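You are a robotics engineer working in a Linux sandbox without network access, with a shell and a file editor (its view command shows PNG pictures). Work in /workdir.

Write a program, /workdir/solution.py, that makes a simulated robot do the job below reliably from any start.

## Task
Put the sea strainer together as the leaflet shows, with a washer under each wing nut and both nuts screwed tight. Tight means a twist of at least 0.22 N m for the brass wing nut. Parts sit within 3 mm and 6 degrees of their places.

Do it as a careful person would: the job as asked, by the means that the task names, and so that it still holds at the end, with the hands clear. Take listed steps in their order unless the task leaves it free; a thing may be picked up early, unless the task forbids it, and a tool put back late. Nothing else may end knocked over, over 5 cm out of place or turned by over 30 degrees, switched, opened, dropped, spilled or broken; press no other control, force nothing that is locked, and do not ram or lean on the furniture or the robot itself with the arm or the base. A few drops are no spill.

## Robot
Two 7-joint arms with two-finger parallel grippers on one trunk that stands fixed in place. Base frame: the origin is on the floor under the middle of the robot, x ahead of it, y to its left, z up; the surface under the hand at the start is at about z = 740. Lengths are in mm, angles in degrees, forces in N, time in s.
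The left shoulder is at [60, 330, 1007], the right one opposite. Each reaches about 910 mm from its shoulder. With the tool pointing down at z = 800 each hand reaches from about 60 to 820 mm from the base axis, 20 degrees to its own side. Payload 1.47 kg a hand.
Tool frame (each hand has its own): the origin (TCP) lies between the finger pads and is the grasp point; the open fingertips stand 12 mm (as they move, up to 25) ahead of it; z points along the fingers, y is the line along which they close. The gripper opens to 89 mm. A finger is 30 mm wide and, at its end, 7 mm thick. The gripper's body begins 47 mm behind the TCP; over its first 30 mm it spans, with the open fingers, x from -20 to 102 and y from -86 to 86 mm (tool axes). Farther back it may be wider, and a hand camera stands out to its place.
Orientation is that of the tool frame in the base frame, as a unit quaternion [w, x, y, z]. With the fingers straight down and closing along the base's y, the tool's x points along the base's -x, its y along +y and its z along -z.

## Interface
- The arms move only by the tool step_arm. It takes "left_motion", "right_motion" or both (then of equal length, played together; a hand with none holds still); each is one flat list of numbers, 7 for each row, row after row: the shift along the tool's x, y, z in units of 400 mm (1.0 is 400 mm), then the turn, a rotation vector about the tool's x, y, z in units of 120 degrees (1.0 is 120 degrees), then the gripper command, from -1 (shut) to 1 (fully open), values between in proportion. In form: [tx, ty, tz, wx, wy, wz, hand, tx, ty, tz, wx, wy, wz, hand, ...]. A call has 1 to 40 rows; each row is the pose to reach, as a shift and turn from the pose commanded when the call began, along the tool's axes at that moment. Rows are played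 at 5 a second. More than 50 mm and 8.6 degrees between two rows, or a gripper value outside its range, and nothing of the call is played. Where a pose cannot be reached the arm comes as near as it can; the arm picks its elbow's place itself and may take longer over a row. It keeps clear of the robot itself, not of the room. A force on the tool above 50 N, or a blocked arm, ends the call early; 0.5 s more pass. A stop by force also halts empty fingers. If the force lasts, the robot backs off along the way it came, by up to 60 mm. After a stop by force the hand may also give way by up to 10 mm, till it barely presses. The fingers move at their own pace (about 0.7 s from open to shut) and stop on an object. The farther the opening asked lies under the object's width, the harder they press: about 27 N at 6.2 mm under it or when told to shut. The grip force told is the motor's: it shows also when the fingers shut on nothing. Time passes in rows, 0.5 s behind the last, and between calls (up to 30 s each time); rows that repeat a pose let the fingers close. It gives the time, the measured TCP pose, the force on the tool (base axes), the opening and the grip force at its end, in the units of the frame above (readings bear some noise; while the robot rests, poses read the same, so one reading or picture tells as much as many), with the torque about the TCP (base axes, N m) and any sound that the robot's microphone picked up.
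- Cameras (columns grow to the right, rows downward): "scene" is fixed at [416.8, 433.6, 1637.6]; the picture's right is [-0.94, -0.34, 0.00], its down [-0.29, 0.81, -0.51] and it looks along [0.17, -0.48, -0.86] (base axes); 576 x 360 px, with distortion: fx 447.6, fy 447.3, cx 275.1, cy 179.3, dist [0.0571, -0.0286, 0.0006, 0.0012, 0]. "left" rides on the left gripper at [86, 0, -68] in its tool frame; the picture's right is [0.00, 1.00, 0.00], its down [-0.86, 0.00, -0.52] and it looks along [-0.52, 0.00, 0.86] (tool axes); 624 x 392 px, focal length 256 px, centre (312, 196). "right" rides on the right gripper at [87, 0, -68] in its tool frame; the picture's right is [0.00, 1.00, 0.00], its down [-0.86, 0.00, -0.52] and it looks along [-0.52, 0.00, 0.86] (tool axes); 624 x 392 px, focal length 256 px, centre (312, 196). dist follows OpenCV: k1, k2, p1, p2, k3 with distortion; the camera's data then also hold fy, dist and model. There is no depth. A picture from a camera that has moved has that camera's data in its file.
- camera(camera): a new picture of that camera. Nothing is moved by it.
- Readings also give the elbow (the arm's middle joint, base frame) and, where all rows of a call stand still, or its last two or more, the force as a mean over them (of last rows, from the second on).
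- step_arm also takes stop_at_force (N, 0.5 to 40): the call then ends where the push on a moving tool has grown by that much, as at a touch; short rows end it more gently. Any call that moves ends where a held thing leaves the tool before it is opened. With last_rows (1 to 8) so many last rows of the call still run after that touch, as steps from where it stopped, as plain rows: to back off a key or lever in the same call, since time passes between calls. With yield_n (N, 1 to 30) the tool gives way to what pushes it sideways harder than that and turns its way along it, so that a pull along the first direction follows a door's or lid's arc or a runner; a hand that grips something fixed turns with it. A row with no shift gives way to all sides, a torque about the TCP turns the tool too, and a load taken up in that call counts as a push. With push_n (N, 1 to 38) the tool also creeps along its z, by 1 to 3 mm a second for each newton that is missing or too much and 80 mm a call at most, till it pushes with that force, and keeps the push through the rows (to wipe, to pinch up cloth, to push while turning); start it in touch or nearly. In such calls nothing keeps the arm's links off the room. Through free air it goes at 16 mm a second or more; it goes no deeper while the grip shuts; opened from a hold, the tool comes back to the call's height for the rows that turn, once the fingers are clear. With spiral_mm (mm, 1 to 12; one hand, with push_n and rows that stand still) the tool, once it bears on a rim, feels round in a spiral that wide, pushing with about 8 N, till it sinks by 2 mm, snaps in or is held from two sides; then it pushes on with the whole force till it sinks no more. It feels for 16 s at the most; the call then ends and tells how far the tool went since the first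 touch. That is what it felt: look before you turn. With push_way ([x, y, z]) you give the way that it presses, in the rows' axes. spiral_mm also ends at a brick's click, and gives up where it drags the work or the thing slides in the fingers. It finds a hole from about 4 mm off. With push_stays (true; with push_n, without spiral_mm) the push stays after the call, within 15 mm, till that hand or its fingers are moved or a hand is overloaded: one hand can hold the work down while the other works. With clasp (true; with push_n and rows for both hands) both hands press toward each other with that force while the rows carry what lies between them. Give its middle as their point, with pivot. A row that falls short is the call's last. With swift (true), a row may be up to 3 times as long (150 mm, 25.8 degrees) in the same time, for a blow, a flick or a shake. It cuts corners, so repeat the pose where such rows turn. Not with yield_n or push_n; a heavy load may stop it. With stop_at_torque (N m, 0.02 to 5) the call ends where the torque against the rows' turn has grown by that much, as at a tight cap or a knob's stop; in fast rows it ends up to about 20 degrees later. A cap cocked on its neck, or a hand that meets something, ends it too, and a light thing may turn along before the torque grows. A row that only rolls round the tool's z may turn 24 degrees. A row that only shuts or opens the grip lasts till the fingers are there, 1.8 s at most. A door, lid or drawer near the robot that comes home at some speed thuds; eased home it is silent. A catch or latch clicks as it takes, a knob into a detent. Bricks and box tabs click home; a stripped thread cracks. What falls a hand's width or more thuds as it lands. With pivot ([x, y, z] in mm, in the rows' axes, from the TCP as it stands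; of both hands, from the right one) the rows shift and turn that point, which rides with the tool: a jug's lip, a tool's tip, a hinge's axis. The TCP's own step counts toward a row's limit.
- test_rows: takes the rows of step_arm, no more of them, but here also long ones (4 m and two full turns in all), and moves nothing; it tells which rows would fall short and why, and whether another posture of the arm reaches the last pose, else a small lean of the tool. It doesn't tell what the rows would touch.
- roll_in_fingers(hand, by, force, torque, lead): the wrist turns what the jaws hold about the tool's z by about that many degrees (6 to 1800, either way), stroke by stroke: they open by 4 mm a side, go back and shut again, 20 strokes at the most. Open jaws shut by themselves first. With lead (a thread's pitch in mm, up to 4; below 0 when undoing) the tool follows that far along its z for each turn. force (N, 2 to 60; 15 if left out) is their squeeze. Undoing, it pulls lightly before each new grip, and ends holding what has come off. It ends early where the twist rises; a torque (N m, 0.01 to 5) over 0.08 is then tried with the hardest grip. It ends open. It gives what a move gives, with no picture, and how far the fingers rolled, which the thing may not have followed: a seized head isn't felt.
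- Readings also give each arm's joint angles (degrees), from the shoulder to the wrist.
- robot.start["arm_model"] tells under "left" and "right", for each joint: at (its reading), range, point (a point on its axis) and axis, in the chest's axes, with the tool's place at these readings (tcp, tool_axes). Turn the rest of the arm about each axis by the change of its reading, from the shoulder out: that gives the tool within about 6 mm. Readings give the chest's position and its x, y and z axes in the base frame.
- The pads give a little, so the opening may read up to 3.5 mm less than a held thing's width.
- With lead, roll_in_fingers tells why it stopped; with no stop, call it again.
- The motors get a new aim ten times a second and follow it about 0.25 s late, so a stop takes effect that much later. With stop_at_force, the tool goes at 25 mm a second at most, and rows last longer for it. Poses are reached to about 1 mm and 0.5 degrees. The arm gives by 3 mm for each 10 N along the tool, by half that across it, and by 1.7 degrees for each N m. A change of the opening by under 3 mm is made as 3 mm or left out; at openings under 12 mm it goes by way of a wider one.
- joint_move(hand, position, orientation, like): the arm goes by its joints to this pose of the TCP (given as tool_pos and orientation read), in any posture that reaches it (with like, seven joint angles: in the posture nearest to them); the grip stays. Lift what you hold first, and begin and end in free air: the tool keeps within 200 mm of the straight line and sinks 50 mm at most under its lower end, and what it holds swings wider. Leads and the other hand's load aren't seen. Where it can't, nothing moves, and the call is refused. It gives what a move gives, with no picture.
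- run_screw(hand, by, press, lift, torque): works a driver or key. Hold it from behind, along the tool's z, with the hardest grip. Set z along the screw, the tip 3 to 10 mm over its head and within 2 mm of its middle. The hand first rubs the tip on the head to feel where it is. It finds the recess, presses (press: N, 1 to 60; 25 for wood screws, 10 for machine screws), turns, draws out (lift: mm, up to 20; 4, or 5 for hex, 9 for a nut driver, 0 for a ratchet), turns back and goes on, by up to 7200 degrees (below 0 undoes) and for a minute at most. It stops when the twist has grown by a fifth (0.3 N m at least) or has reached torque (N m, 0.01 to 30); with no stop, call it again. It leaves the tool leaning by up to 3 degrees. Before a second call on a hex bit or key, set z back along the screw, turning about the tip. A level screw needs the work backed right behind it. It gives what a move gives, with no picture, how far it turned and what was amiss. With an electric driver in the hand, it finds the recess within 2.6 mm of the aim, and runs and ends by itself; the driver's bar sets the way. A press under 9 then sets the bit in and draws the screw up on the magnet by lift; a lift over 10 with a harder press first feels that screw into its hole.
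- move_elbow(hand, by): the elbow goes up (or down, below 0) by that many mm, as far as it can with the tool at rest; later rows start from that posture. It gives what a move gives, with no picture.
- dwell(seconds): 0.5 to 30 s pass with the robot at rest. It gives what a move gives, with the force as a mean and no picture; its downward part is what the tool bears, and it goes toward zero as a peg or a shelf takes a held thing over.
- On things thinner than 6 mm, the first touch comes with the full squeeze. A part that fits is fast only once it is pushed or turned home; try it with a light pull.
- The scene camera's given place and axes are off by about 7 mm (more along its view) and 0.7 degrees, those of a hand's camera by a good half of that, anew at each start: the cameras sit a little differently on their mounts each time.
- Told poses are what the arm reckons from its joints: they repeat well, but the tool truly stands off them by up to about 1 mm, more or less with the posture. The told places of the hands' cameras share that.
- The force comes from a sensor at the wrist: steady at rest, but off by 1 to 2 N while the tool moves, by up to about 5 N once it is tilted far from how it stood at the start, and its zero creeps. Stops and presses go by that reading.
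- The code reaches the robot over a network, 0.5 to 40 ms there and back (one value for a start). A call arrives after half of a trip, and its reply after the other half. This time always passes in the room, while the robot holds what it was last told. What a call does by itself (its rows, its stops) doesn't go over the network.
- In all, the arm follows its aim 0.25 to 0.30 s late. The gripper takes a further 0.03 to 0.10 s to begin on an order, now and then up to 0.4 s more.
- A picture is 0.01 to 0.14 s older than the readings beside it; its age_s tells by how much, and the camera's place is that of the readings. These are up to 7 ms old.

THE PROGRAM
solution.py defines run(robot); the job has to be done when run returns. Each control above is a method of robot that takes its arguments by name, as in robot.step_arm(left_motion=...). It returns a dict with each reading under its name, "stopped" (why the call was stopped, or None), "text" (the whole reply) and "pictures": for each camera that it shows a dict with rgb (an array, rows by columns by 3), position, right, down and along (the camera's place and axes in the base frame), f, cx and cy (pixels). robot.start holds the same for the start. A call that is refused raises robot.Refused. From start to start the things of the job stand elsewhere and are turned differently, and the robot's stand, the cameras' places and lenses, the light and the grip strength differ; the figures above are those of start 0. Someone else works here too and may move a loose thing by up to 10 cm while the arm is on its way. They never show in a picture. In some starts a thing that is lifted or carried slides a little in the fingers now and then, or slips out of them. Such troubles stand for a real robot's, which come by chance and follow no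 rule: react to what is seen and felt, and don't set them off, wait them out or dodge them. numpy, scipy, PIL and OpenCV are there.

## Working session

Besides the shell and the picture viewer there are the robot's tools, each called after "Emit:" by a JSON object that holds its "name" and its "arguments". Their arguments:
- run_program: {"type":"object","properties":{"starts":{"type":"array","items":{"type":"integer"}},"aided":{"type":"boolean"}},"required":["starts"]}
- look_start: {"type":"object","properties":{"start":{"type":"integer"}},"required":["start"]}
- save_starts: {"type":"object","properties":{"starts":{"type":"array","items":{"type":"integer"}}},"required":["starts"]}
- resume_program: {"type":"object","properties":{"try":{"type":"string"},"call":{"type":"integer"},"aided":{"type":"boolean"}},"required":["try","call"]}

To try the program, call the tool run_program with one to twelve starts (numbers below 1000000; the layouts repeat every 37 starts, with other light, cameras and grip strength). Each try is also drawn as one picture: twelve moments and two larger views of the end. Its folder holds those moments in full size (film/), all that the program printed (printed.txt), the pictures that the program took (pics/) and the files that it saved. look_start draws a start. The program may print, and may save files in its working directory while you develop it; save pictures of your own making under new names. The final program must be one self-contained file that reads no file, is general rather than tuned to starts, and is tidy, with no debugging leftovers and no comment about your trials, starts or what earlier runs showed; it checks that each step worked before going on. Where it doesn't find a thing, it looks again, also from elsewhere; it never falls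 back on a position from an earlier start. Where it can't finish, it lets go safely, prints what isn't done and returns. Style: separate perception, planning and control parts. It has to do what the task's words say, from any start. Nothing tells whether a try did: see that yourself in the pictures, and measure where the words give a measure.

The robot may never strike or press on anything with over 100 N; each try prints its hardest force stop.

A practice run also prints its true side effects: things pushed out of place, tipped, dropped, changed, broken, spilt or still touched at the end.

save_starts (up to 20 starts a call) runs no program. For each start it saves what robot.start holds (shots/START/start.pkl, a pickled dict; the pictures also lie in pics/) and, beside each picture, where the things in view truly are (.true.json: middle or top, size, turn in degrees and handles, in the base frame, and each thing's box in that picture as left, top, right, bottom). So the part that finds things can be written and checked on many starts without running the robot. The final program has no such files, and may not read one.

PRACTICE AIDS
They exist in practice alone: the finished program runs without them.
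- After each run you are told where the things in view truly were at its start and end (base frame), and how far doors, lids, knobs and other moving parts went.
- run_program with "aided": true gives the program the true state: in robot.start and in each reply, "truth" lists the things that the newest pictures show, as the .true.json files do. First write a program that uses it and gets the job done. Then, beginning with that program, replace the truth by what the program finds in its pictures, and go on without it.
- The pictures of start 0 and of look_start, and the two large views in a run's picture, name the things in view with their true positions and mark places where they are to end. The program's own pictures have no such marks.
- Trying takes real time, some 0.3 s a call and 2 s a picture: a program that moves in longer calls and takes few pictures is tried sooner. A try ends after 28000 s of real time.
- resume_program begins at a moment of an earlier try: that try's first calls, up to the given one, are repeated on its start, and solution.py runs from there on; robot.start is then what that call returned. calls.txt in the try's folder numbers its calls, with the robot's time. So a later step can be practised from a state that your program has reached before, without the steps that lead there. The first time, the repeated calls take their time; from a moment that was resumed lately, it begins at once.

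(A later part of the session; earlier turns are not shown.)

```bash
cd /workdir && cmp solution.py final_058.py && echo same && wc solution.py && cat dev/inside.py && cat dev/ends.py && ls -d */ | head -50
```

```text
same
  2417  14470 118673 solution.py
import sys,glob,cv2,json,numpy as np
tiles=[]
for arg in sys.argv[1:]:
    run,x,y=arg.split(':'); c=np.array([float(x),float(y),822.])
    best=None
    for p in sorted(p for p in glob.glob(f'/workdir/runs/{run}/pics/*.png') if 'scene' not in p):
        j=json.load(open(p[:-3]+'json'))
        R=np.array([j['right'],j['down'],j['along']]); o=np.array(j['position'])
        def pr(q):
            l=(np.atleast_2d(q)-o)@R.T
            return l[:,:2]/l[:,2:]*j['f']+(j['cx'],j['cy']),l[:,2]
        (px,),(d,)=pr(c)
        if not(60<d<260 and 60<px[0]<560 and 40<px[1]<330): continue
        im=cv2.imread(p); r=int(50*j['f']/d)
        w=im[max(int(px[1])-r,0):int(px[1])+r,max(int(px[0])-r,0):int(px[0])+r].astype(float)
        blue=((w[...,0]>1.5*w[...,2])&(w[...,0]>80)).mean()
        if blue>0.15: break
        best=(p,im,px,d,j,pr(c+[[0,-90,8],[0,90,8]])[0])
    p,im,px,d,j,line=best
    cv2.line(im,*[tuple(int(v) for v in q) for q in line],(0,255,0),1,cv2.LINE_AA)
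    s=150/(85*j['f']/d)
    t=cv2.warpAffine(im,np.array([[s,0,150-s*px[0]],[0,s,150-s*px[1]]]),(300,300),flags=cv2.INTER_CUBIC)
    t=np.clip(255*(t/255.)**0.7,0,255).astype(np.uint8)
    cv2.putText(t,run[-8:]+' '+p.split('/')[-1],(4,16),0,0.5,(0,255,255),1)
    tiles.append(t)
while len(tiles)%5: tiles.append(tiles[0]*0)
cv2.imwrite('/workdir/v/inside.png',np.vstack([np.hstack(tiles[i:i+5]) for i in range(0,len(tiles),5)]))
import sys,glob,cv2,numpy as np
rows=[]
for run in sys.argv[1:]:
    ps=sorted(p for p in glob.glob(f'/workdir/runs/{run}/pics/*.png') if 'scene' not in p)
    tiles=[]
    for p in (ps[-6],ps[-3]):
        im=cv2.imread(p)[110:330,170:450]
        im=cv2.resize(im,None,fx=1.4,fy=1.4,interpolation=cv2.INTER_CUBIC)
        cv2.putText(im,run[-8:]+' '+p.split('/')[-1],(4,16),0,0.5,(0,255,255),1)
        tiles.append(im)
    rows.append(np.hstack(tiles))
while len(rows)%2: rows.append(rows[0]*0)
cv2.imwrite('/workdir/v/ends.png',np.vstack([np.hstack(rows[i:i+2]) for i in range(0,len(rows),2)]))
dev/
pics/
runs/
shots/
src/
src_035/
src_037b/
src_041/
src_042/
src_055/
src_058/
start0/
v/
```

```bash
cd /workdir && python dev/inside.py 058_start338:620:-40 058_start339:570:10 058_start340:570:10 058_start341:570:-90 058_start342:620:-40 058_start343:570:10 058_start344:620:-40 058_start345:570:110 059_start346:570:60 059_start347:570:-40 059_start348:570:60 059_start349:570:-40 059_start350:570:10 059_start351:570:-90 059_start352:570:10 059_start353:620:10 060_start354:670:-90 060_start355:620:60 060_start356:620:60 060_start357:620:-90 060_start358:620:110 060_start359:570:10 060_start360:570:-90 060_start361:570:10 && python dev/ends.py 059_start346 059_start347 059_start348 059_start349 059_start350 059_start351 059_start352 059_start353 && ls v/inside.png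 v/ends.png
```

```text
v/ends.png
v/inside.png
```

View /workdir/v/inside.png

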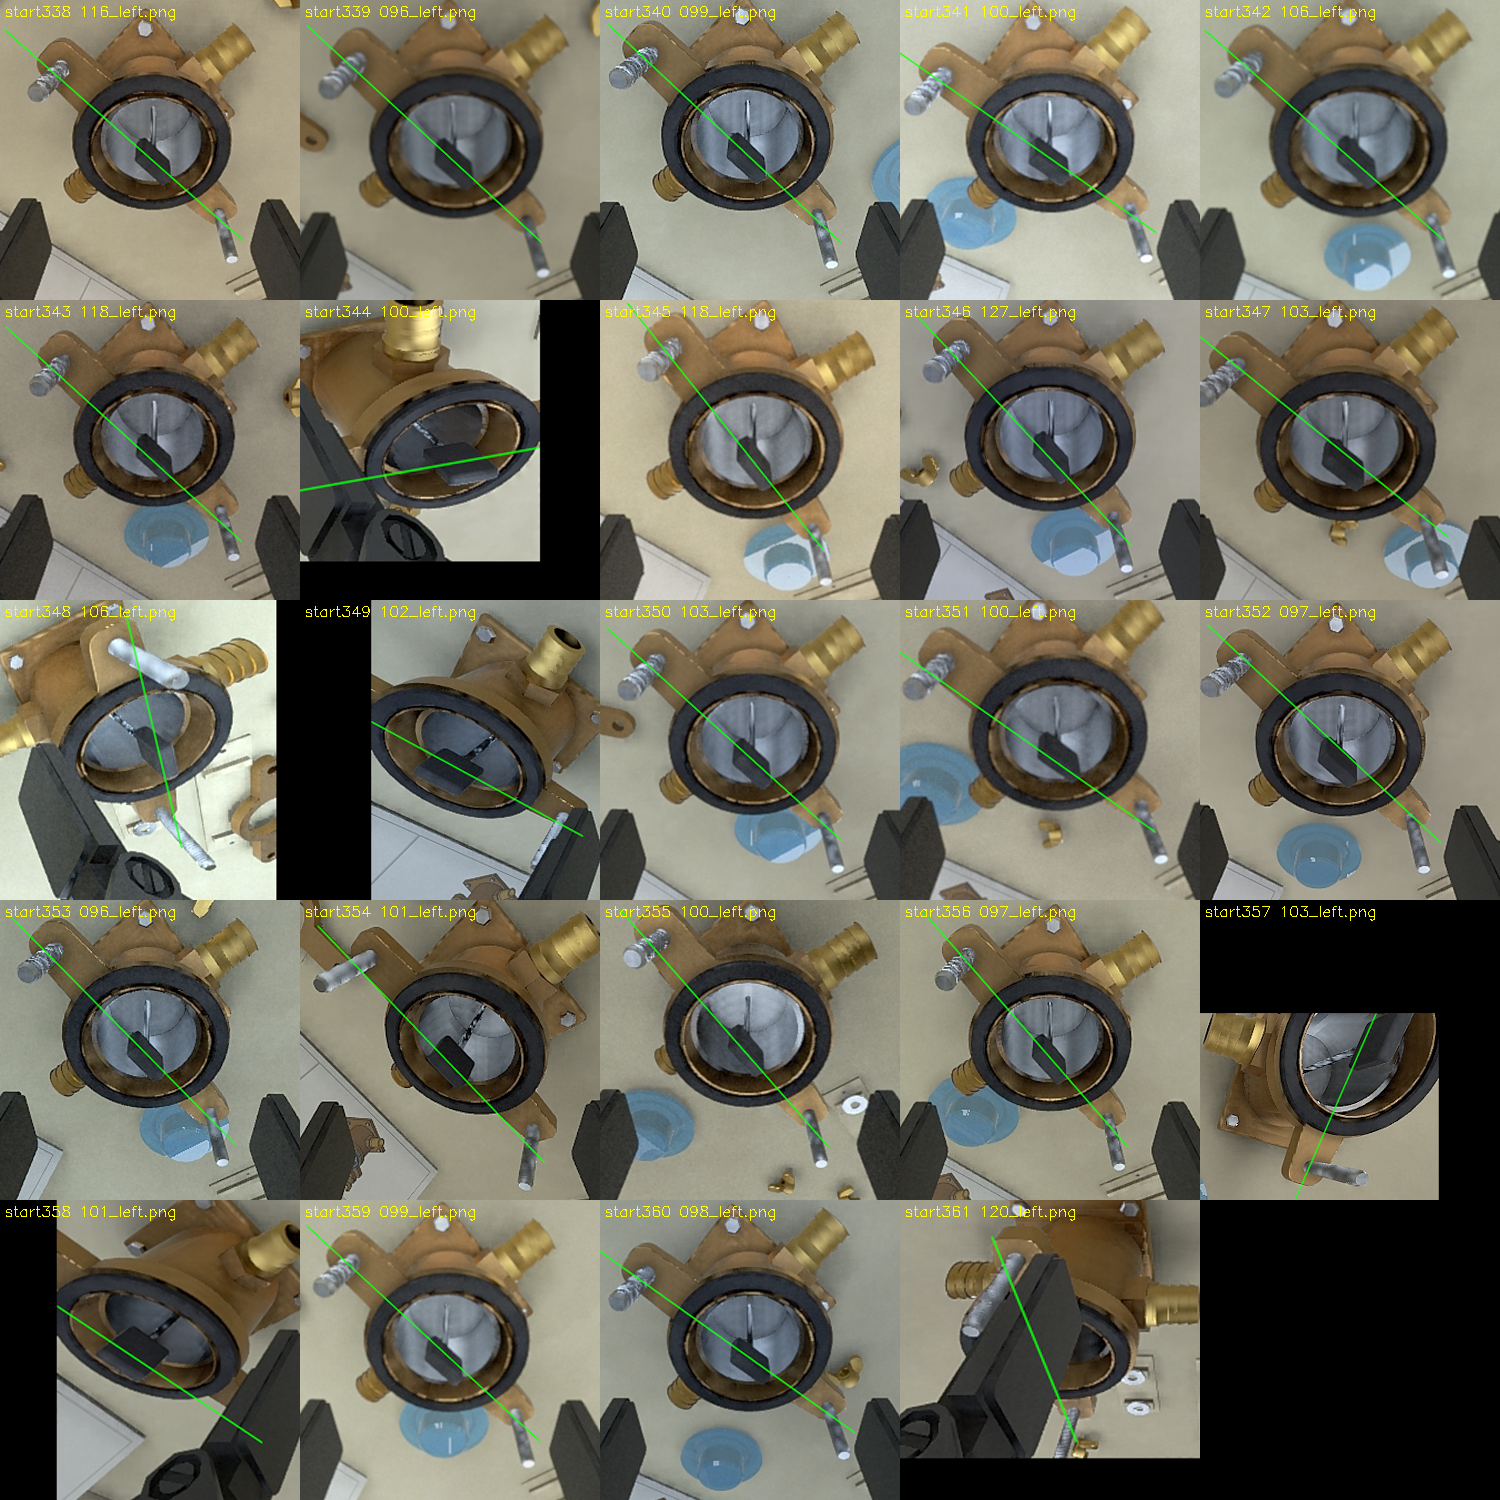

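View /workdir/v/ends.png

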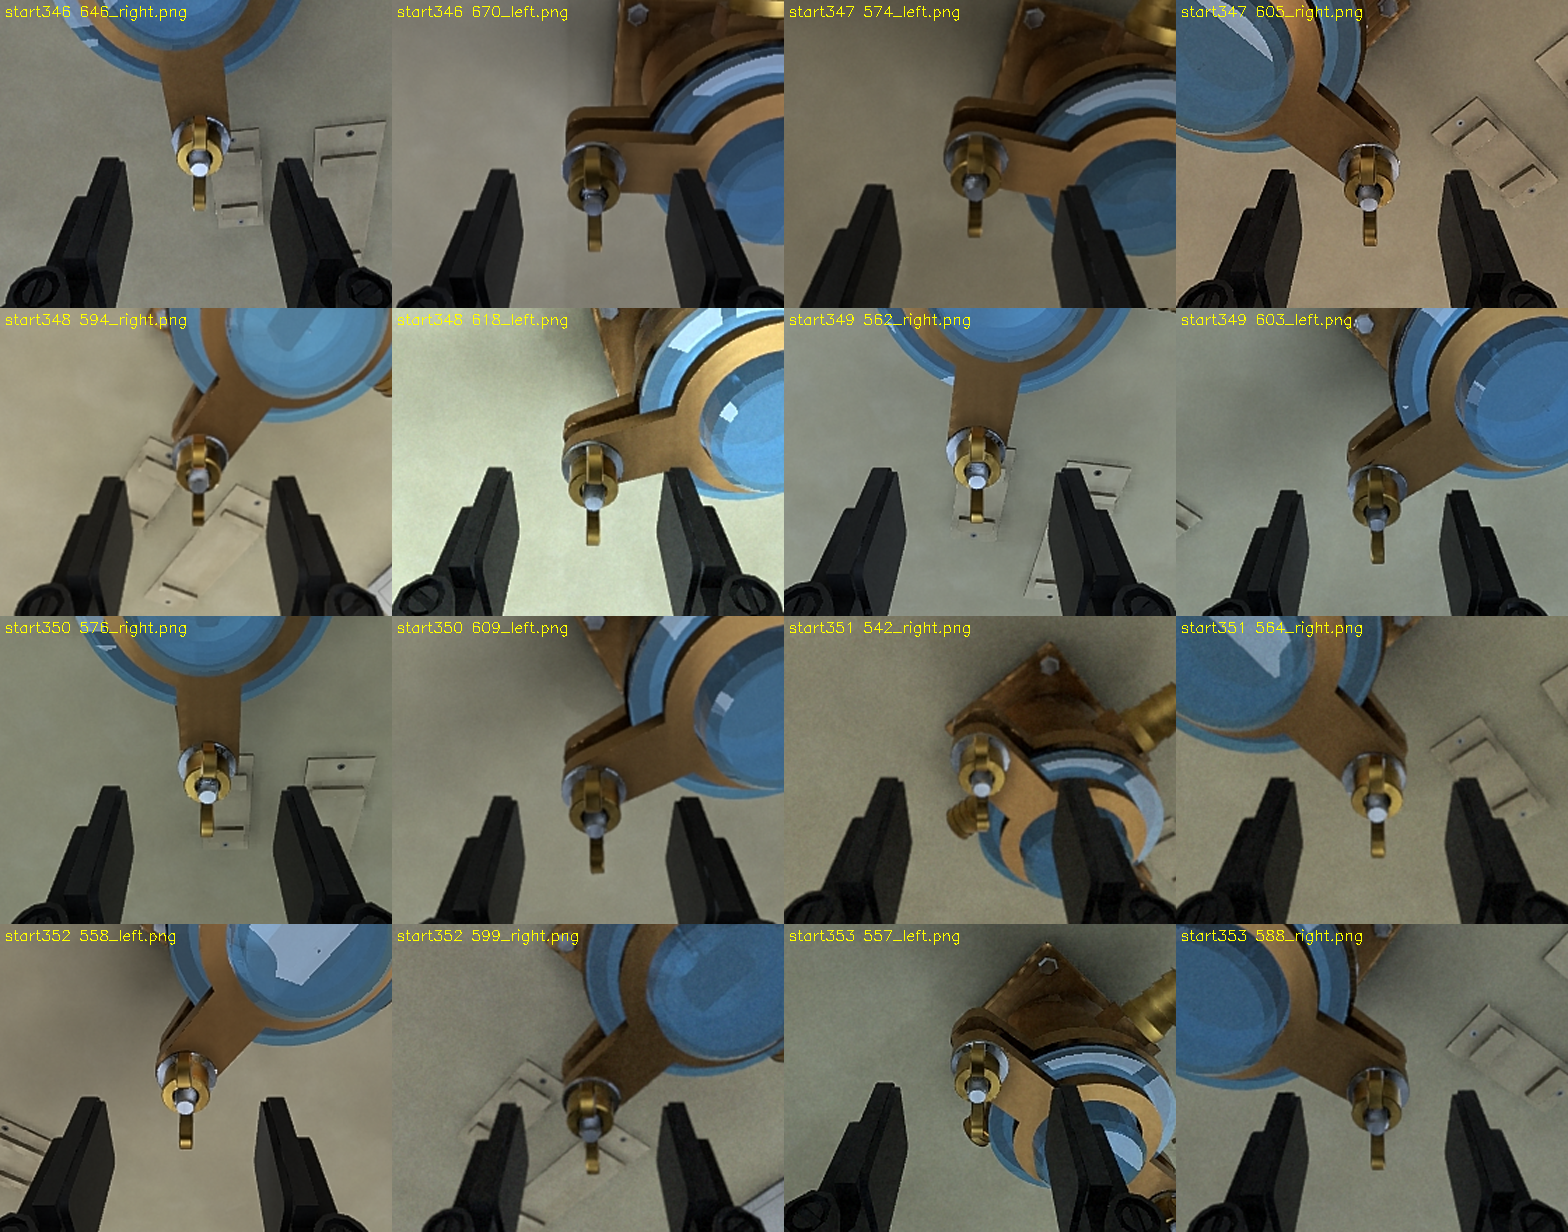

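Emit:
{"name": "run_program", "arguments": {"starts": [362,363,364,365,366,367,368]}}

```text
start 362: the program ran to its end; ended at 800 s after 579 calls; force stops 0; side effects: none; picture: runs/061_start362/film.png
truly, at the start (base frame, mm): strainer basket middle [495.0, 49.0, 783.0], turned 178.0 degrees; lid seal middle [784.0, 262.0, 742.0], turned -108.0 degrees; clear lid middle [487.0, 217.0, 758.0], turned -118.0 degrees; lid yoke middle [715.0, -245.0, 752.0], turned -91.0 degrees; steel washer middle [629.0, -195.0, 749.0], turned -88.0 degrees; steel washer middle [640.0, -248.0, 749.0], turned -91.0 degrees; brass wing nut middle [485.0, -40.0, 749.0], turned 33.0 degrees; brass wing nut middle [439.0, -198.0, 749.0], turned 59.0 degrees
truly, at the end (base frame, mm): lid seal middle [621.0, -39.0, 822.0], turned -134.0 degrees; clear lid middle [621.0, -40.0, 835.0], turned -147.0 degrees; lid yoke middle [621.0, -41.0, 835.0], turned -90.0 degrees; steel washer middle [620.0, 27.0, 840.0], turned 20.0 degrees; steel washer middle [620.0, -109.0, 840.0], turned 0.0 degrees; brass wing nut middle [620.0, -108.0, 852.0], turned -145.0 degrees; brass wing nut middle [620.0, 28.0, 852.0], turned -5.0 degrees
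Trying again: the seal slipped out of the fingers.
Trying again: the seal did not come up well.
Trying again: a wing nut is not tight yet.
The strainer is put together and both nuts are tight.

start 363: the program ran to its end; ended at 749 s after 536 calls; force stops 0; side effects: none; picture: runs/061_start363/film.png
truly, at the start (base frame, mm): strainer basket middle [453.0, 113.0, 783.0], turned -161.0 degrees; lid seal middle [516.0, 418.0, 742.0], turned -59.0 degrees; clear lid middle [705.0, 155.0, 758.0], turned 177.0 degrees; lid yoke middle [701.0, -130.0, 750.0], turned -112.0 degrees; steel washer middle [585.0, -42.0, 749.0], turned -90.0 degrees; steel washer middle [585.0, -98.0, 749.0], turned -90.0 degrees; brass wing nut middle [449.0, -78.0, 749.0], turned -56.0 degrees; brass wing nut middle [512.0, -170.0, 749.0], turned -110.0 degrees
truly, at the end (base frame, mm): lid seal middle [571.0, 110.0, 822.0], turned -100.0 degrees; clear lid middle [570.0, 110.0, 835.0], turned 164.0 degrees; lid yoke middle [571.0, 110.0, 835.0], turned -90.0 degrees; steel washer middle [570.0, 42.0, 840.0], turned 0.0 degrees; steel washer middle [571.0, 177.0, 840.0], turned 2.0 degrees; brass wing nut middle [570.0, 178.0, 852.0], turned -5.0 degrees; brass wing nut middle [570.0, 42.0, 852.0], turned 44.0 degrees
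The strainer is put together and both nuts are tight.

start 364: the program ran to its end; ended at 762 s after 560 calls; force stops 0; side effects: none; picture: runs/061_start364/film.png
truly, at the start (base frame, mm): strainer basket middle [503.0, -215.0, 783.0], turned -85.0 degrees; lid seal middle [499.0, 246.0, 742.0], turned -110.0 degrees; clear lid middle [677.0, 34.0, 758.0], turned 36.0 degrees; lid yoke middle [684.0, -249.0, 748.0], turned -92.0 degrees; steel washer middle [585.0, -242.0, 749.0], turned -90.0 degrees; steel washer middle [585.0, -298.0, 749.0], turned -90.0 degrees; brass wing nut middle [542.0, 25.0, 749.0], turned -33.0 degrees; brass wing nut middle [696.0, -74.0, 749.0], turned -146.0 degrees
truly, at the end (base frame, mm): lid seal middle [569.0, -91.0, 822.0], turned 90.0 degrees; clear lid middle [569.0, -90.0, 835.0], turned 21.0 degrees; lid yoke middle [569.0, -89.0, 835.0], turned -90.0 degrees; steel washer middle [569.0, -158.0, 840.0], turned 1.0 degrees; steel washer middle [569.0, -23.0, 840.0], turned 3.0 degrees; brass wing nut middle [570.0, -22.0, 852.0], turned -40.0 degrees; brass wing nut middle [570.0, -158.0, 852.0], turned -133.0 degrees
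Trying again: a finger met something over the seal.
Trying again: a wing nut is not tight yet.
The strainer is put together and both nuts are tight.

start 365: the program ran to its end; ended at 765 s after 543 calls; force stops 0; side effects: none; picture: runs/061_start365/film.png
truly, at the start (base frame, mm): strainer basket middle [366.0, 84.0, 783.0], turned 15.0 degrees; lid seal middle [571.0, 344.0, 747.0], turned -107.0 degrees; clear lid middle [647.0, 150.0, 758.0], turned -46.0 degrees; lid yoke middle [690.0, -189.0, 750.0], turned -67.0 degrees; steel washer middle [583.0, -142.0, 749.0], turned -94.0 degrees; steel washer middle [585.0, -198.0, 749.0], turned -90.0 degrees; brass wing nut middle [492.0, -135.0, 749.0], turned -48.0 degrees; brass wing nut middle [470.0, -268.0, 749.0], turned 170.0 degrees
truly, at the end (base frame, mm): lid seal middle [571.0, 11.0, 822.0], turned -137.0 degrees; clear lid middle [570.0, 9.0, 835.0], turned -59.0 degrees; lid yoke middle [570.0, 11.0, 835.0], turned -90.0 degrees; steel washer middle [570.0, -58.0, 840.0], turned -7.0 degrees; steel washer middle [570.0, 78.0, 840.0], turned 4.0 degrees; brass wing nut middle [570.0, -58.0, 852.0], turned -26.0 degrees; brass wing nut middle [570.0, 78.0, 852.0], turned -138.0 degrees
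The strainer is put together and both nuts are tight.

start 366: the program ran to its end; ended at 785 s after 559 calls; force stops 0; side effects: none; picture: runs/061_start366/film.png
truly, at the start (base frame, mm): strainer basket middle [538.0, 270.0, 783.0], turned -140.0 degrees; lid seal middle [542.0, 422.0, 747.0], turned -82.0 degrees; clear lid middle [420.0, 102.0, 758.0], turned -136.0 degrees; lid yoke middle [675.0, -56.0, 747.0], turned -72.0 degrees; steel washer middle [585.0, -42.0, 749.0], turned -90.0 degrees; steel washer middle [585.0, -98.0, 749.0], turned -90.0 degrees; brass wing nut middle [541.0, -226.0, 749.0], turned -66.0 degrees; brass wing nut middle [481.0, -145.0, 749.0], turned -7.0 degrees
truly, at the end (base frame, mm): lid seal middle [571.0, 110.0, 822.0], turned -111.0 degrees; clear lid middle [571.0, 109.0, 835.0], turned -120.0 degrees; lid yoke middle [571.0, 110.0, 835.0], turned -91.0 degrees; steel washer middle [571.0, 42.0, 840.0], turned 3.0 degrees; steel washer middle [570.0, 178.0, 840.0], turned -1.0 degrees; brass wing nut middle [570.0, 42.0, 852.0], turned 27.0 degrees; brass wing nut middle [570.0, 178.0, 852.0], turned -128.0 degrees
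Trying again: the lid slipped out of the fingers.
Trying again: the nut slipped out of the fingers.
The strainer is put together and both nuts are tight.

start 367: the program ran to its end; ended at 887 s after 637 calls; force stops 0; side effects: none; picture: runs/061_start367/film.png
truly, at the start (base frame, mm): strainer basket middle [553.0, 29.0, 783.0], turned 161.0 degrees; lid seal middle [664.0, 451.0, 748.0], turned -89.0 degrees; clear lid middle [543.0, 284.0, 758.0], turned -144.0 degrees; lid yoke middle [744.0, -80.0, 750.0], turned -92.0 degrees; steel washer middle [635.0, -42.0, 749.0], turned -90.0 degrees; steel washer middle [635.0, -98.0, 749.0], turned -90.0 degrees; brass wing nut middle [749.0, 52.0, 749.0], turned 38.0 degrees; brass wing nut middle [422.0, -41.0, 749.0], turned -137.0 degrees
truly, at the end (base frame, mm): lid seal middle [619.0, 109.0, 822.0], turned -117.0 degrees; clear lid middle [619.0, 109.0, 835.0], turned -160.0 degrees; lid yoke middle [620.0, 110.0, 835.0], turned -90.0 degrees; steel washer middle [620.0, 178.0, 840.0], turned 22.0 degrees; steel washer middle [620.0, 41.0, 840.0], turned 0.0 degrees; brass wing nut middle [620.0, 42.0, 852.0], turned -2.0 degrees; brass wing nut middle [620.0, 178.0, 852.0], turned 160.0 degrees
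Trying again: the yoke slipped out of the fingers.
Trying again: the yoke slipped out of the fingers.
The strainer is put together and both nuts are tight.

start 368: the program ran to its end; ended at 762 s after 551 calls; force stops 0; side effects: none; picture: runs/061_start368/film.png
truly, at the start (base frame, mm): strainer basket middle [481.0, 104.0, 783.0], turned -164.0 degrees; lid seal middle [538.0, 229.0, 742.0], turned -67.0 degrees; clear lid middle [726.0, 82.0, 758.0], turned -120.0 degrees; lid yoke middle [714.0, -150.0, 749.0], turned -60.0 degrees; steel washer middle [594.0, -90.0, 749.0], turned -89.0 degrees; steel washer middle [585.0, -148.0, 749.0], turned -90.0 degrees; brass wing nut middle [475.0, -245.0, 749.0], turned 90.0 degrees; brass wing nut middle [379.0, 64.0, 749.0], turned -19.0 degrees
truly, at the end (base frame, mm): lid seal middle [569.0, 60.0, 822.0], turned -82.0 degrees; clear lid middle [570.0, 60.0, 835.0], turned -132.0 degrees; lid yoke middle [570.0, 59.0, 835.0], turned -90.0 degrees; steel washer middle [569.0, -8.0, 840.0], turned -157.0 degrees; steel washer middle [569.0, 128.0, 840.0], turned -1.0 degrees; brass wing nut middle [570.0, 128.0, 852.0], turned 131.0 degrees; brass wing nut middle [570.0, -8.0, 852.0], turned -1.0 degrees
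The strainer is put together and both nuts are tight.
```

Emit:
{"name": "run_program", "arguments": {"starts": [369,370,371,372,373,374]}}

```text
start 369: the program ran to its end; ended at 1007 s after 723 calls; force stops 0; side effects: none; picture: runs/062_start369/film.png
truly, at the start (base frame, mm): strainer basket middle [648.0, 24.0, 783.0], turned 4.0 degrees; lid seal middle [663.0, 296.0, 742.0], turned -55.0 degrees; clear lid middle [426.0, 157.0, 758.0], turned 89.0 degrees; lid yoke middle [727.0, -118.0, 748.0], turned -116.0 degrees; steel washer middle [585.0, -42.0, 749.0], turned -90.0 degrees; steel washer middle [585.0, -98.0, 749.0], turned -90.0 degrees; brass wing nut middle [409.0, 2.0, 749.0], turned -11.0 degrees; brass wing nut middle [659.0, 169.0, 749.0], turned -23.0 degrees
truly, at the end (base frame, mm): lid seal middle [572.0, 109.0, 822.0], turned -68.0 degrees; clear lid middle [571.0, 109.0, 835.0], turned 1.0 degrees; lid yoke middle [571.0, 110.0, 835.0], turned -90.0 degrees; steel washer middle [570.0, 42.0, 840.0], turned 1.0 degrees; steel washer middle [571.0, 178.0, 840.0], turned -5.0 degrees; brass wing nut middle [570.0, 178.0, 852.0], turned -1.0 degrees; brass wing nut middle [570.0, 42.0, 852.0], turned -36.0 degrees
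Trying again: the lid slipped out of the fingers.
Trying again: the nut slipped out of the fingers.
Trying again: the nut slipped out of the fingers.
The strainer is put together and both nuts are tight.

start 370: the program ran to its end; ended at 796 s after 576 calls; force stops 0; side effects: none; picture: runs/062_start370/film.png
truly, at the start (base frame, mm): strainer basket middle [493.0, 208.0, 783.0], turned -100.0 degrees; lid seal middle [678.0, 221.0, 750.0], turned -88.0 degrees; clear lid middle [654.0, 86.0, 758.0], turned 75.0 degrees; lid yoke middle [751.0, -266.0, 749.0], turned -99.0 degrees; steel washer middle [635.0, -192.0, 749.0], turned -90.0 degrees; steel washer middle [635.0, -248.0, 749.0], turned -90.0 degrees; brass wing nut middle [731.0, -94.0, 749.0], turned -9.0 degrees; brass wing nut middle [609.0, -131.0, 749.0], turned -23.0 degrees
truly, at the end (base frame, mm): lid seal middle [620.0, -40.0, 822.0], turned -173.0 degrees; clear lid middle [620.0, -40.0, 835.0], turned 102.0 degrees; lid yoke middle [621.0, -40.0, 835.0], turned -90.0 degrees; steel washer middle [620.0, -108.0, 840.0], turned -1.0 degrees; steel washer middle [619.0, 28.0, 840.0], turned 4.0 degrees; brass wing nut middle [620.0, 28.0, 852.0], turned -155.0 degrees; brass wing nut middle [620.0, -108.0, 852.0], turned -138.0 degrees
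Trying again: the seal slipped out of the fingers.
The strainer is put together and both nuts are tight.

start 371: the program ran to its end; ended at 1044 s after 755 calls; force stops 0; side effects: none; picture: runs/062_start371/film.png
truly, at the start (base frame, mm): strainer basket middle [584.0, -43.0, 783.0], turned -178.0 degrees; lid seal middle [667.0, -300.0, 750.0], turned 88.0 degrees; clear lid middle [724.0, -174.0, 758.0], turned 176.0 degrees; lid yoke middle [624.0, 211.0, 752.0], turned 98.0 degrees; steel washer middle [717.0, 143.0, 749.0], turned 93.0 degrees; steel washer middle [715.0, 198.0, 749.0], turned 90.0 degrees; brass wing nut middle [525.0, 95.0, 749.0], turned -99.0 degrees; brass wing nut middle [561.0, 35.0, 749.0], turned 163.0 degrees; strainer leaflet middle [392.0, -10.0, 873.0], turned 89.0 degrees
truly, at the end (base frame, mm): lid seal middle [729.0, -10.0, 822.0], turned -123.0 degrees; clear lid middle [729.0, -11.0, 835.0], turned -135.0 degrees; lid yoke middle [730.0, -10.0, 835.0], turned 90.0 degrees; steel washer middle [729.0, 58.0, 840.0], turned 17.0 degrees; steel washer middle [729.0, -78.0, 840.0], turned 45.0 degrees; brass wing nut middle [730.0, 58.0, 852.0], turned -169.0 degrees; brass wing nut middle [730.0, -78.0, 852.0], turned 90.0 degrees; screw box middle [340.0, 490.0, 765.0], turned 95.0 degrees; protection tape middle [340.0, -540.0, 764.0], turned 90.0 degrees
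Trying again: the nut slipped out of the fingers.
Trying again: the fingers did not close on the nut.
Trying again: the nut slipped out of the fingers.
Trying again: the nut slipped out of the fingers.
Trying again: the nut slipped out of the fingers.
The strainer is put together and both nuts are tight.

start 372: the program ran to its end; ended at 787 s after 546 calls; force stops 0; side effects: none; picture: runs/062_start372/film.png
truly, at the start (base frame, mm): strainer basket middle [607.0, 138.0, 783.0], turned -16.0 degrees; lid seal middle [561.0, 277.0, 747.0], turned -85.0 degrees; clear lid middle [377.0, -78.0, 758.0], turned -158.0 degrees; lid yoke middle [663.0, -212.0, 749.0], turned -91.0 degrees; steel washer middle [585.0, -192.0, 749.0], turned -90.0 degrees; steel washer middle [585.0, -248.0, 749.0], turned -90.0 degrees; brass wing nut middle [434.0, 42.0, 749.0], turned 84.0 degrees; brass wing nut middle [397.0, -246.0, 749.0], turned -59.0 degrees
truly, at the end (base frame, mm): lid seal middle [571.0, -40.0, 822.0], turned -102.0 degrees; clear lid middle [570.0, -40.0, 835.0], turned -143.0 degrees; lid yoke middle [571.0, -40.0, 835.0], turned -90.0 degrees; steel washer middle [571.0, 28.0, 840.0], turned -3.0 degrees; brass wing nut middle [570.0, 28.0, 852.0], turned -129.0 degrees
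The strainer is put together and both nuts are tight.

start 373: the program ran to its end; ended at 758 s after 551 calls; force stops 0; side effects: none; picture: runs/062_start373/film.png
truly, at the start (base frame, mm): strainer basket middle [410.0, 8.0, 783.0], turned 131.0 degrees; lid seal middle [511.0, 219.0, 742.0], turned -53.0 degrees; clear lid middle [359.0, 149.0, 758.0], turned 171.0 degrees; lid yoke middle [657.0, -225.0, 752.0], turned -97.0 degrees; steel washer middle [585.0, -142.0, 749.0], turned -90.0 degrees; steel washer middle [585.0, -198.0, 749.0], turned -90.0 degrees; brass wing nut middle [669.0, -50.0, 749.0], turned 154.0 degrees; brass wing nut middle [429.0, -101.0, 749.0], turned -169.0 degrees
truly, at the end (base frame, mm): lid seal middle [570.0, 10.0, 822.0], turned -66.0 degrees; clear lid middle [570.0, 9.0, 835.0], turned 141.0 degrees; lid yoke middle [570.0, 10.0, 835.0], turned -90.0 degrees; steel washer middle [570.0, 78.0, 840.0], turned -22.0 degrees; brass wing nut middle [570.0, 78.0, 852.0], turned -127.0 degrees
Trying again: the nut slipped out of the fingers.
Trying again: the nut slipped out of the fingers.
The strainer is put together and both nuts are tight.

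start 374: the program ran to its end; ended at 835 s after 609 calls; force stops 0; side effects: none; picture: runs/062_start374/film.png
truly, at the start (base frame, mm): strainer basket middle [589.0, -146.0, 783.0], turned -157.0 degrees; lid seal middle [620.0, 217.0, 742.0], turned -78.0 degrees; clear lid middle [722.0, 57.0, 758.0], turned 138.0 degrees; lid yoke middle [831.0, -308.0, 748.0], turned -58.0 degrees; steel washer middle [685.0, -242.0, 749.0], turned -90.0 degrees; steel washer middle [685.0, -298.0, 749.0], turned -90.0 degrees; brass wing nut middle [577.0, -62.0, 749.0], turned 129.0 degrees; brass wing nut middle [605.0, -294.0, 749.0], turned 140.0 degrees
truly, at the end (base frame, mm): strainer basket middle [670.0, -89.0, 797.0], turned 90.0 degrees; lid seal middle [671.0, -90.0, 822.0], turned -138.0 degrees; clear lid middle [671.0, -90.0, 835.0], turned 121.0 degrees; lid yoke middle [671.0, -90.0, 835.0], turned -90.0 degrees; steel washer middle [670.0, -23.0, 840.0], turned -1.0 degrees; steel washer middle [671.0, -158.0, 840.0], turned 2.0 degrees; brass wing nut middle [670.0, -158.0, 852.0], turned -128.0 degrees; brass wing nut middle [670.0, -22.0, 852.0], turned -109.0 degrees
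Trying again: the fingers did not close on the basket.
Trying again: the basket slipped out of the fingers.
Trying again: a finger met something over the seal.
Trying again: the seal slipped out of the fingers.
Trying again: the seal did not come up well.
Trying again: the nut slipped out of the fingers.
The strainer is put together and both nuts are tight.
```

```bash
cd /workdir && python dev/ends.py 062_start372 062_start373 062_start371 062_start374 062_start369 062_start370 && python dev/inside.py 061_start362:620:-40 061_start363:570:110 061_start364:570:-90 061_start365:570:10 061_start366:570:110 061_start367:620:110 061_start368:570:60 062_start369:570:110 062_start370:620:-40 062_start371:730:-10 062_start372:570:-40 062_start373:570:10 062_start374:670:-90; ls runs/062_start372 runs/062_start372/film; tail -n 8 runs/062_start372/calls.txt | cut -c1-220
```

```text
runs/062_start372:
calls.txt
film
film.png
pics
printed.txt
solution.py

runs/062_start372/film:
00_0s.png
01_24s.png
02_87s.png
03_110s.png
04_137s.png
05_193s.png
06_243s.png
07_338s.png
08_419s.png
09_519s.png
10_714s.png
11_787s.png
539 777.5 s step_arm
540 780.0 s step_arm
541 780.8 s step_arm
542 781.9 s step_arm
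543 783.3 s step_arm
544 783.3 s camera
545 783.5 s test_rows
546 787.1 s step_arm
```

View /workdir/runs/062_start372/film.png

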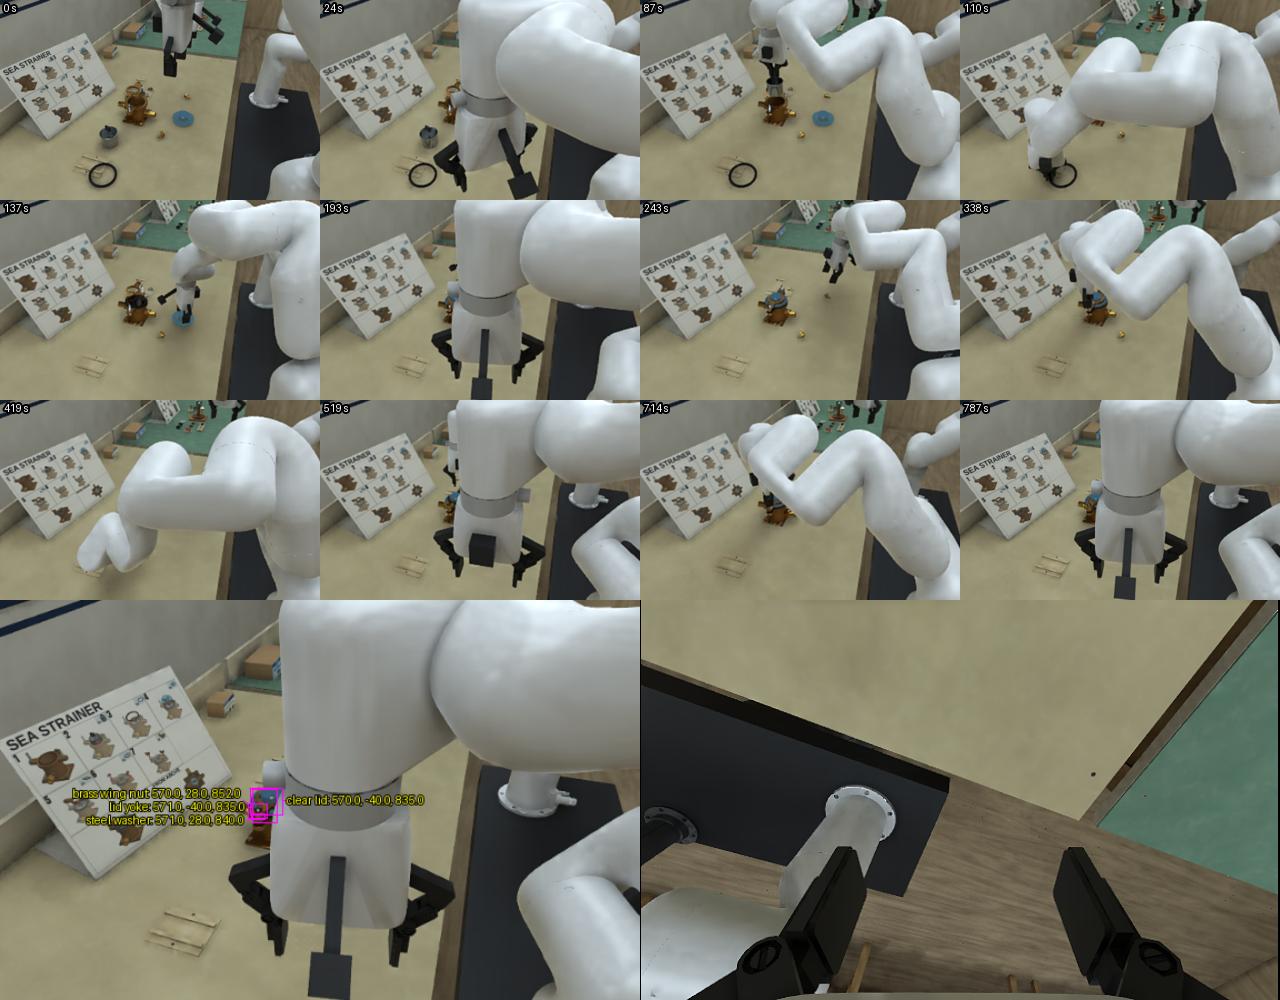

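View /workdir/v/ends.png

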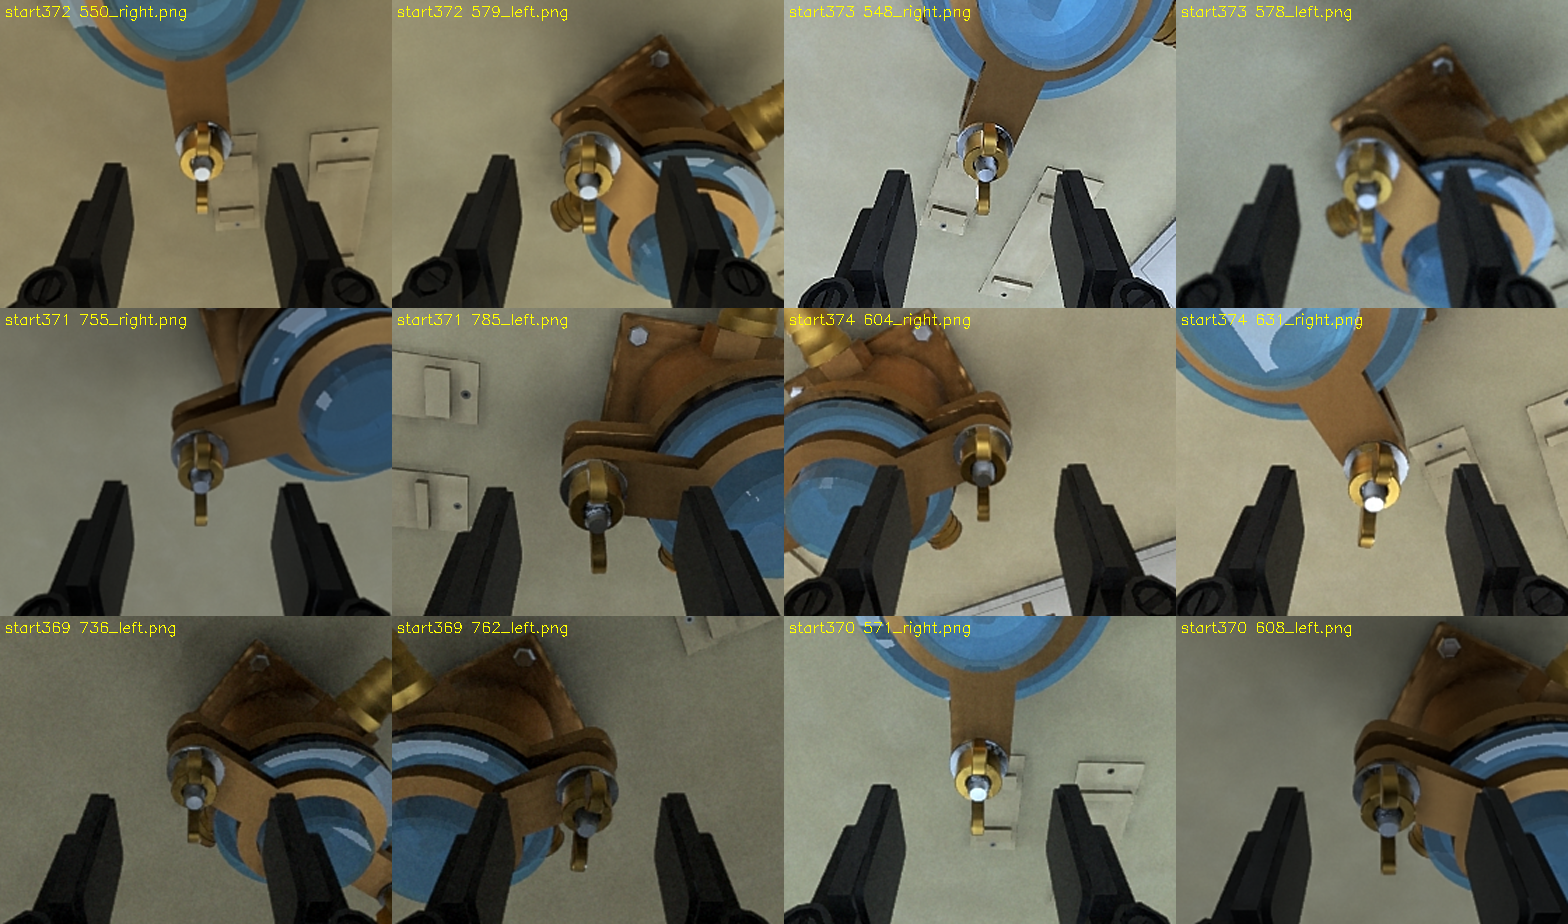

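View /workdir/v/inside.png

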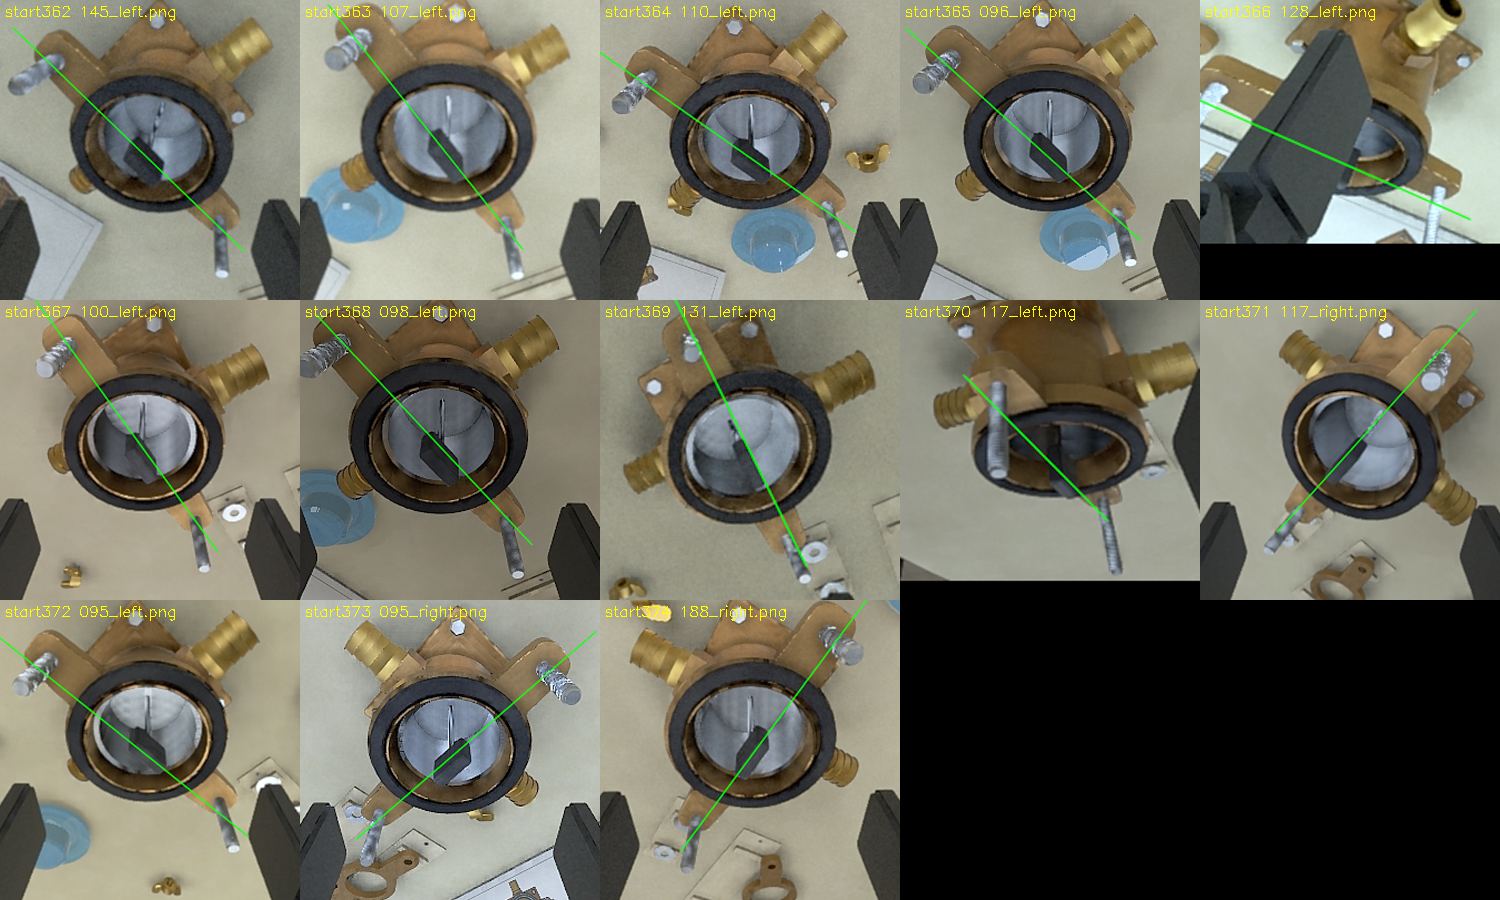

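```bash
cd /workdir && D=$(ls -d runs/058_start* runs/059_start* runs/060_start* runs/061_start* runs/062_start*); echo "tries: $(echo "$D" | wc -l)"; n=0; for d in $D; do cmp -s $d/solution.py solution.py && n=$((n+1)); done; echo "same file: $n"; F=$(for d in $D; do echo $d/printed.txt; done); echo "success: $(grep -l 'put together and both' $F | wc -l)"; echo "with slips: $(grep -l 'slipped out' $F | wc -l)"; echo "finger met: $(grep -l 'finger met' $F | wc -l)"; echo "missed/poor grip: $(grep -lE 'did not close|did not come up' $F | wc -l)"; cat $F | sort | uniq -c | sort -rn; grep -nE "open\(|imread|imwrite|pickle|truth|np\.load|start[0-9]" solution.py | head; python -m py_compile solution.py && echo compiles
```

```text
tries: 37
same file: 37
success: 37
with slips: 16
finger met: 3
missed/poor grip: 7
     37 The strainer is put together and both nuts are tight.
     15 Trying again: the nut slipped out of the fingers.
      6 Trying again: the yoke slipped out of the fingers.
      6 Trying again: a wing nut is not tight yet.
      4 Trying again: the seal slipped out of the fingers.
      3 Trying again: the seal did not come up well.
      3 Trying again: a finger met something over the seal.
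      2 Trying again: the lid slipped out of the fingers.
      2 Trying again: the fingers did not close on the seal.
      2 Trying again: the fingers did not close on the nut.
      2 Trying again: the basket slipped out of the fingers.
      1 Trying again: the fingers did not close on the lid.
      1 Trying again: the fingers did not close on the basket.
compiles
```

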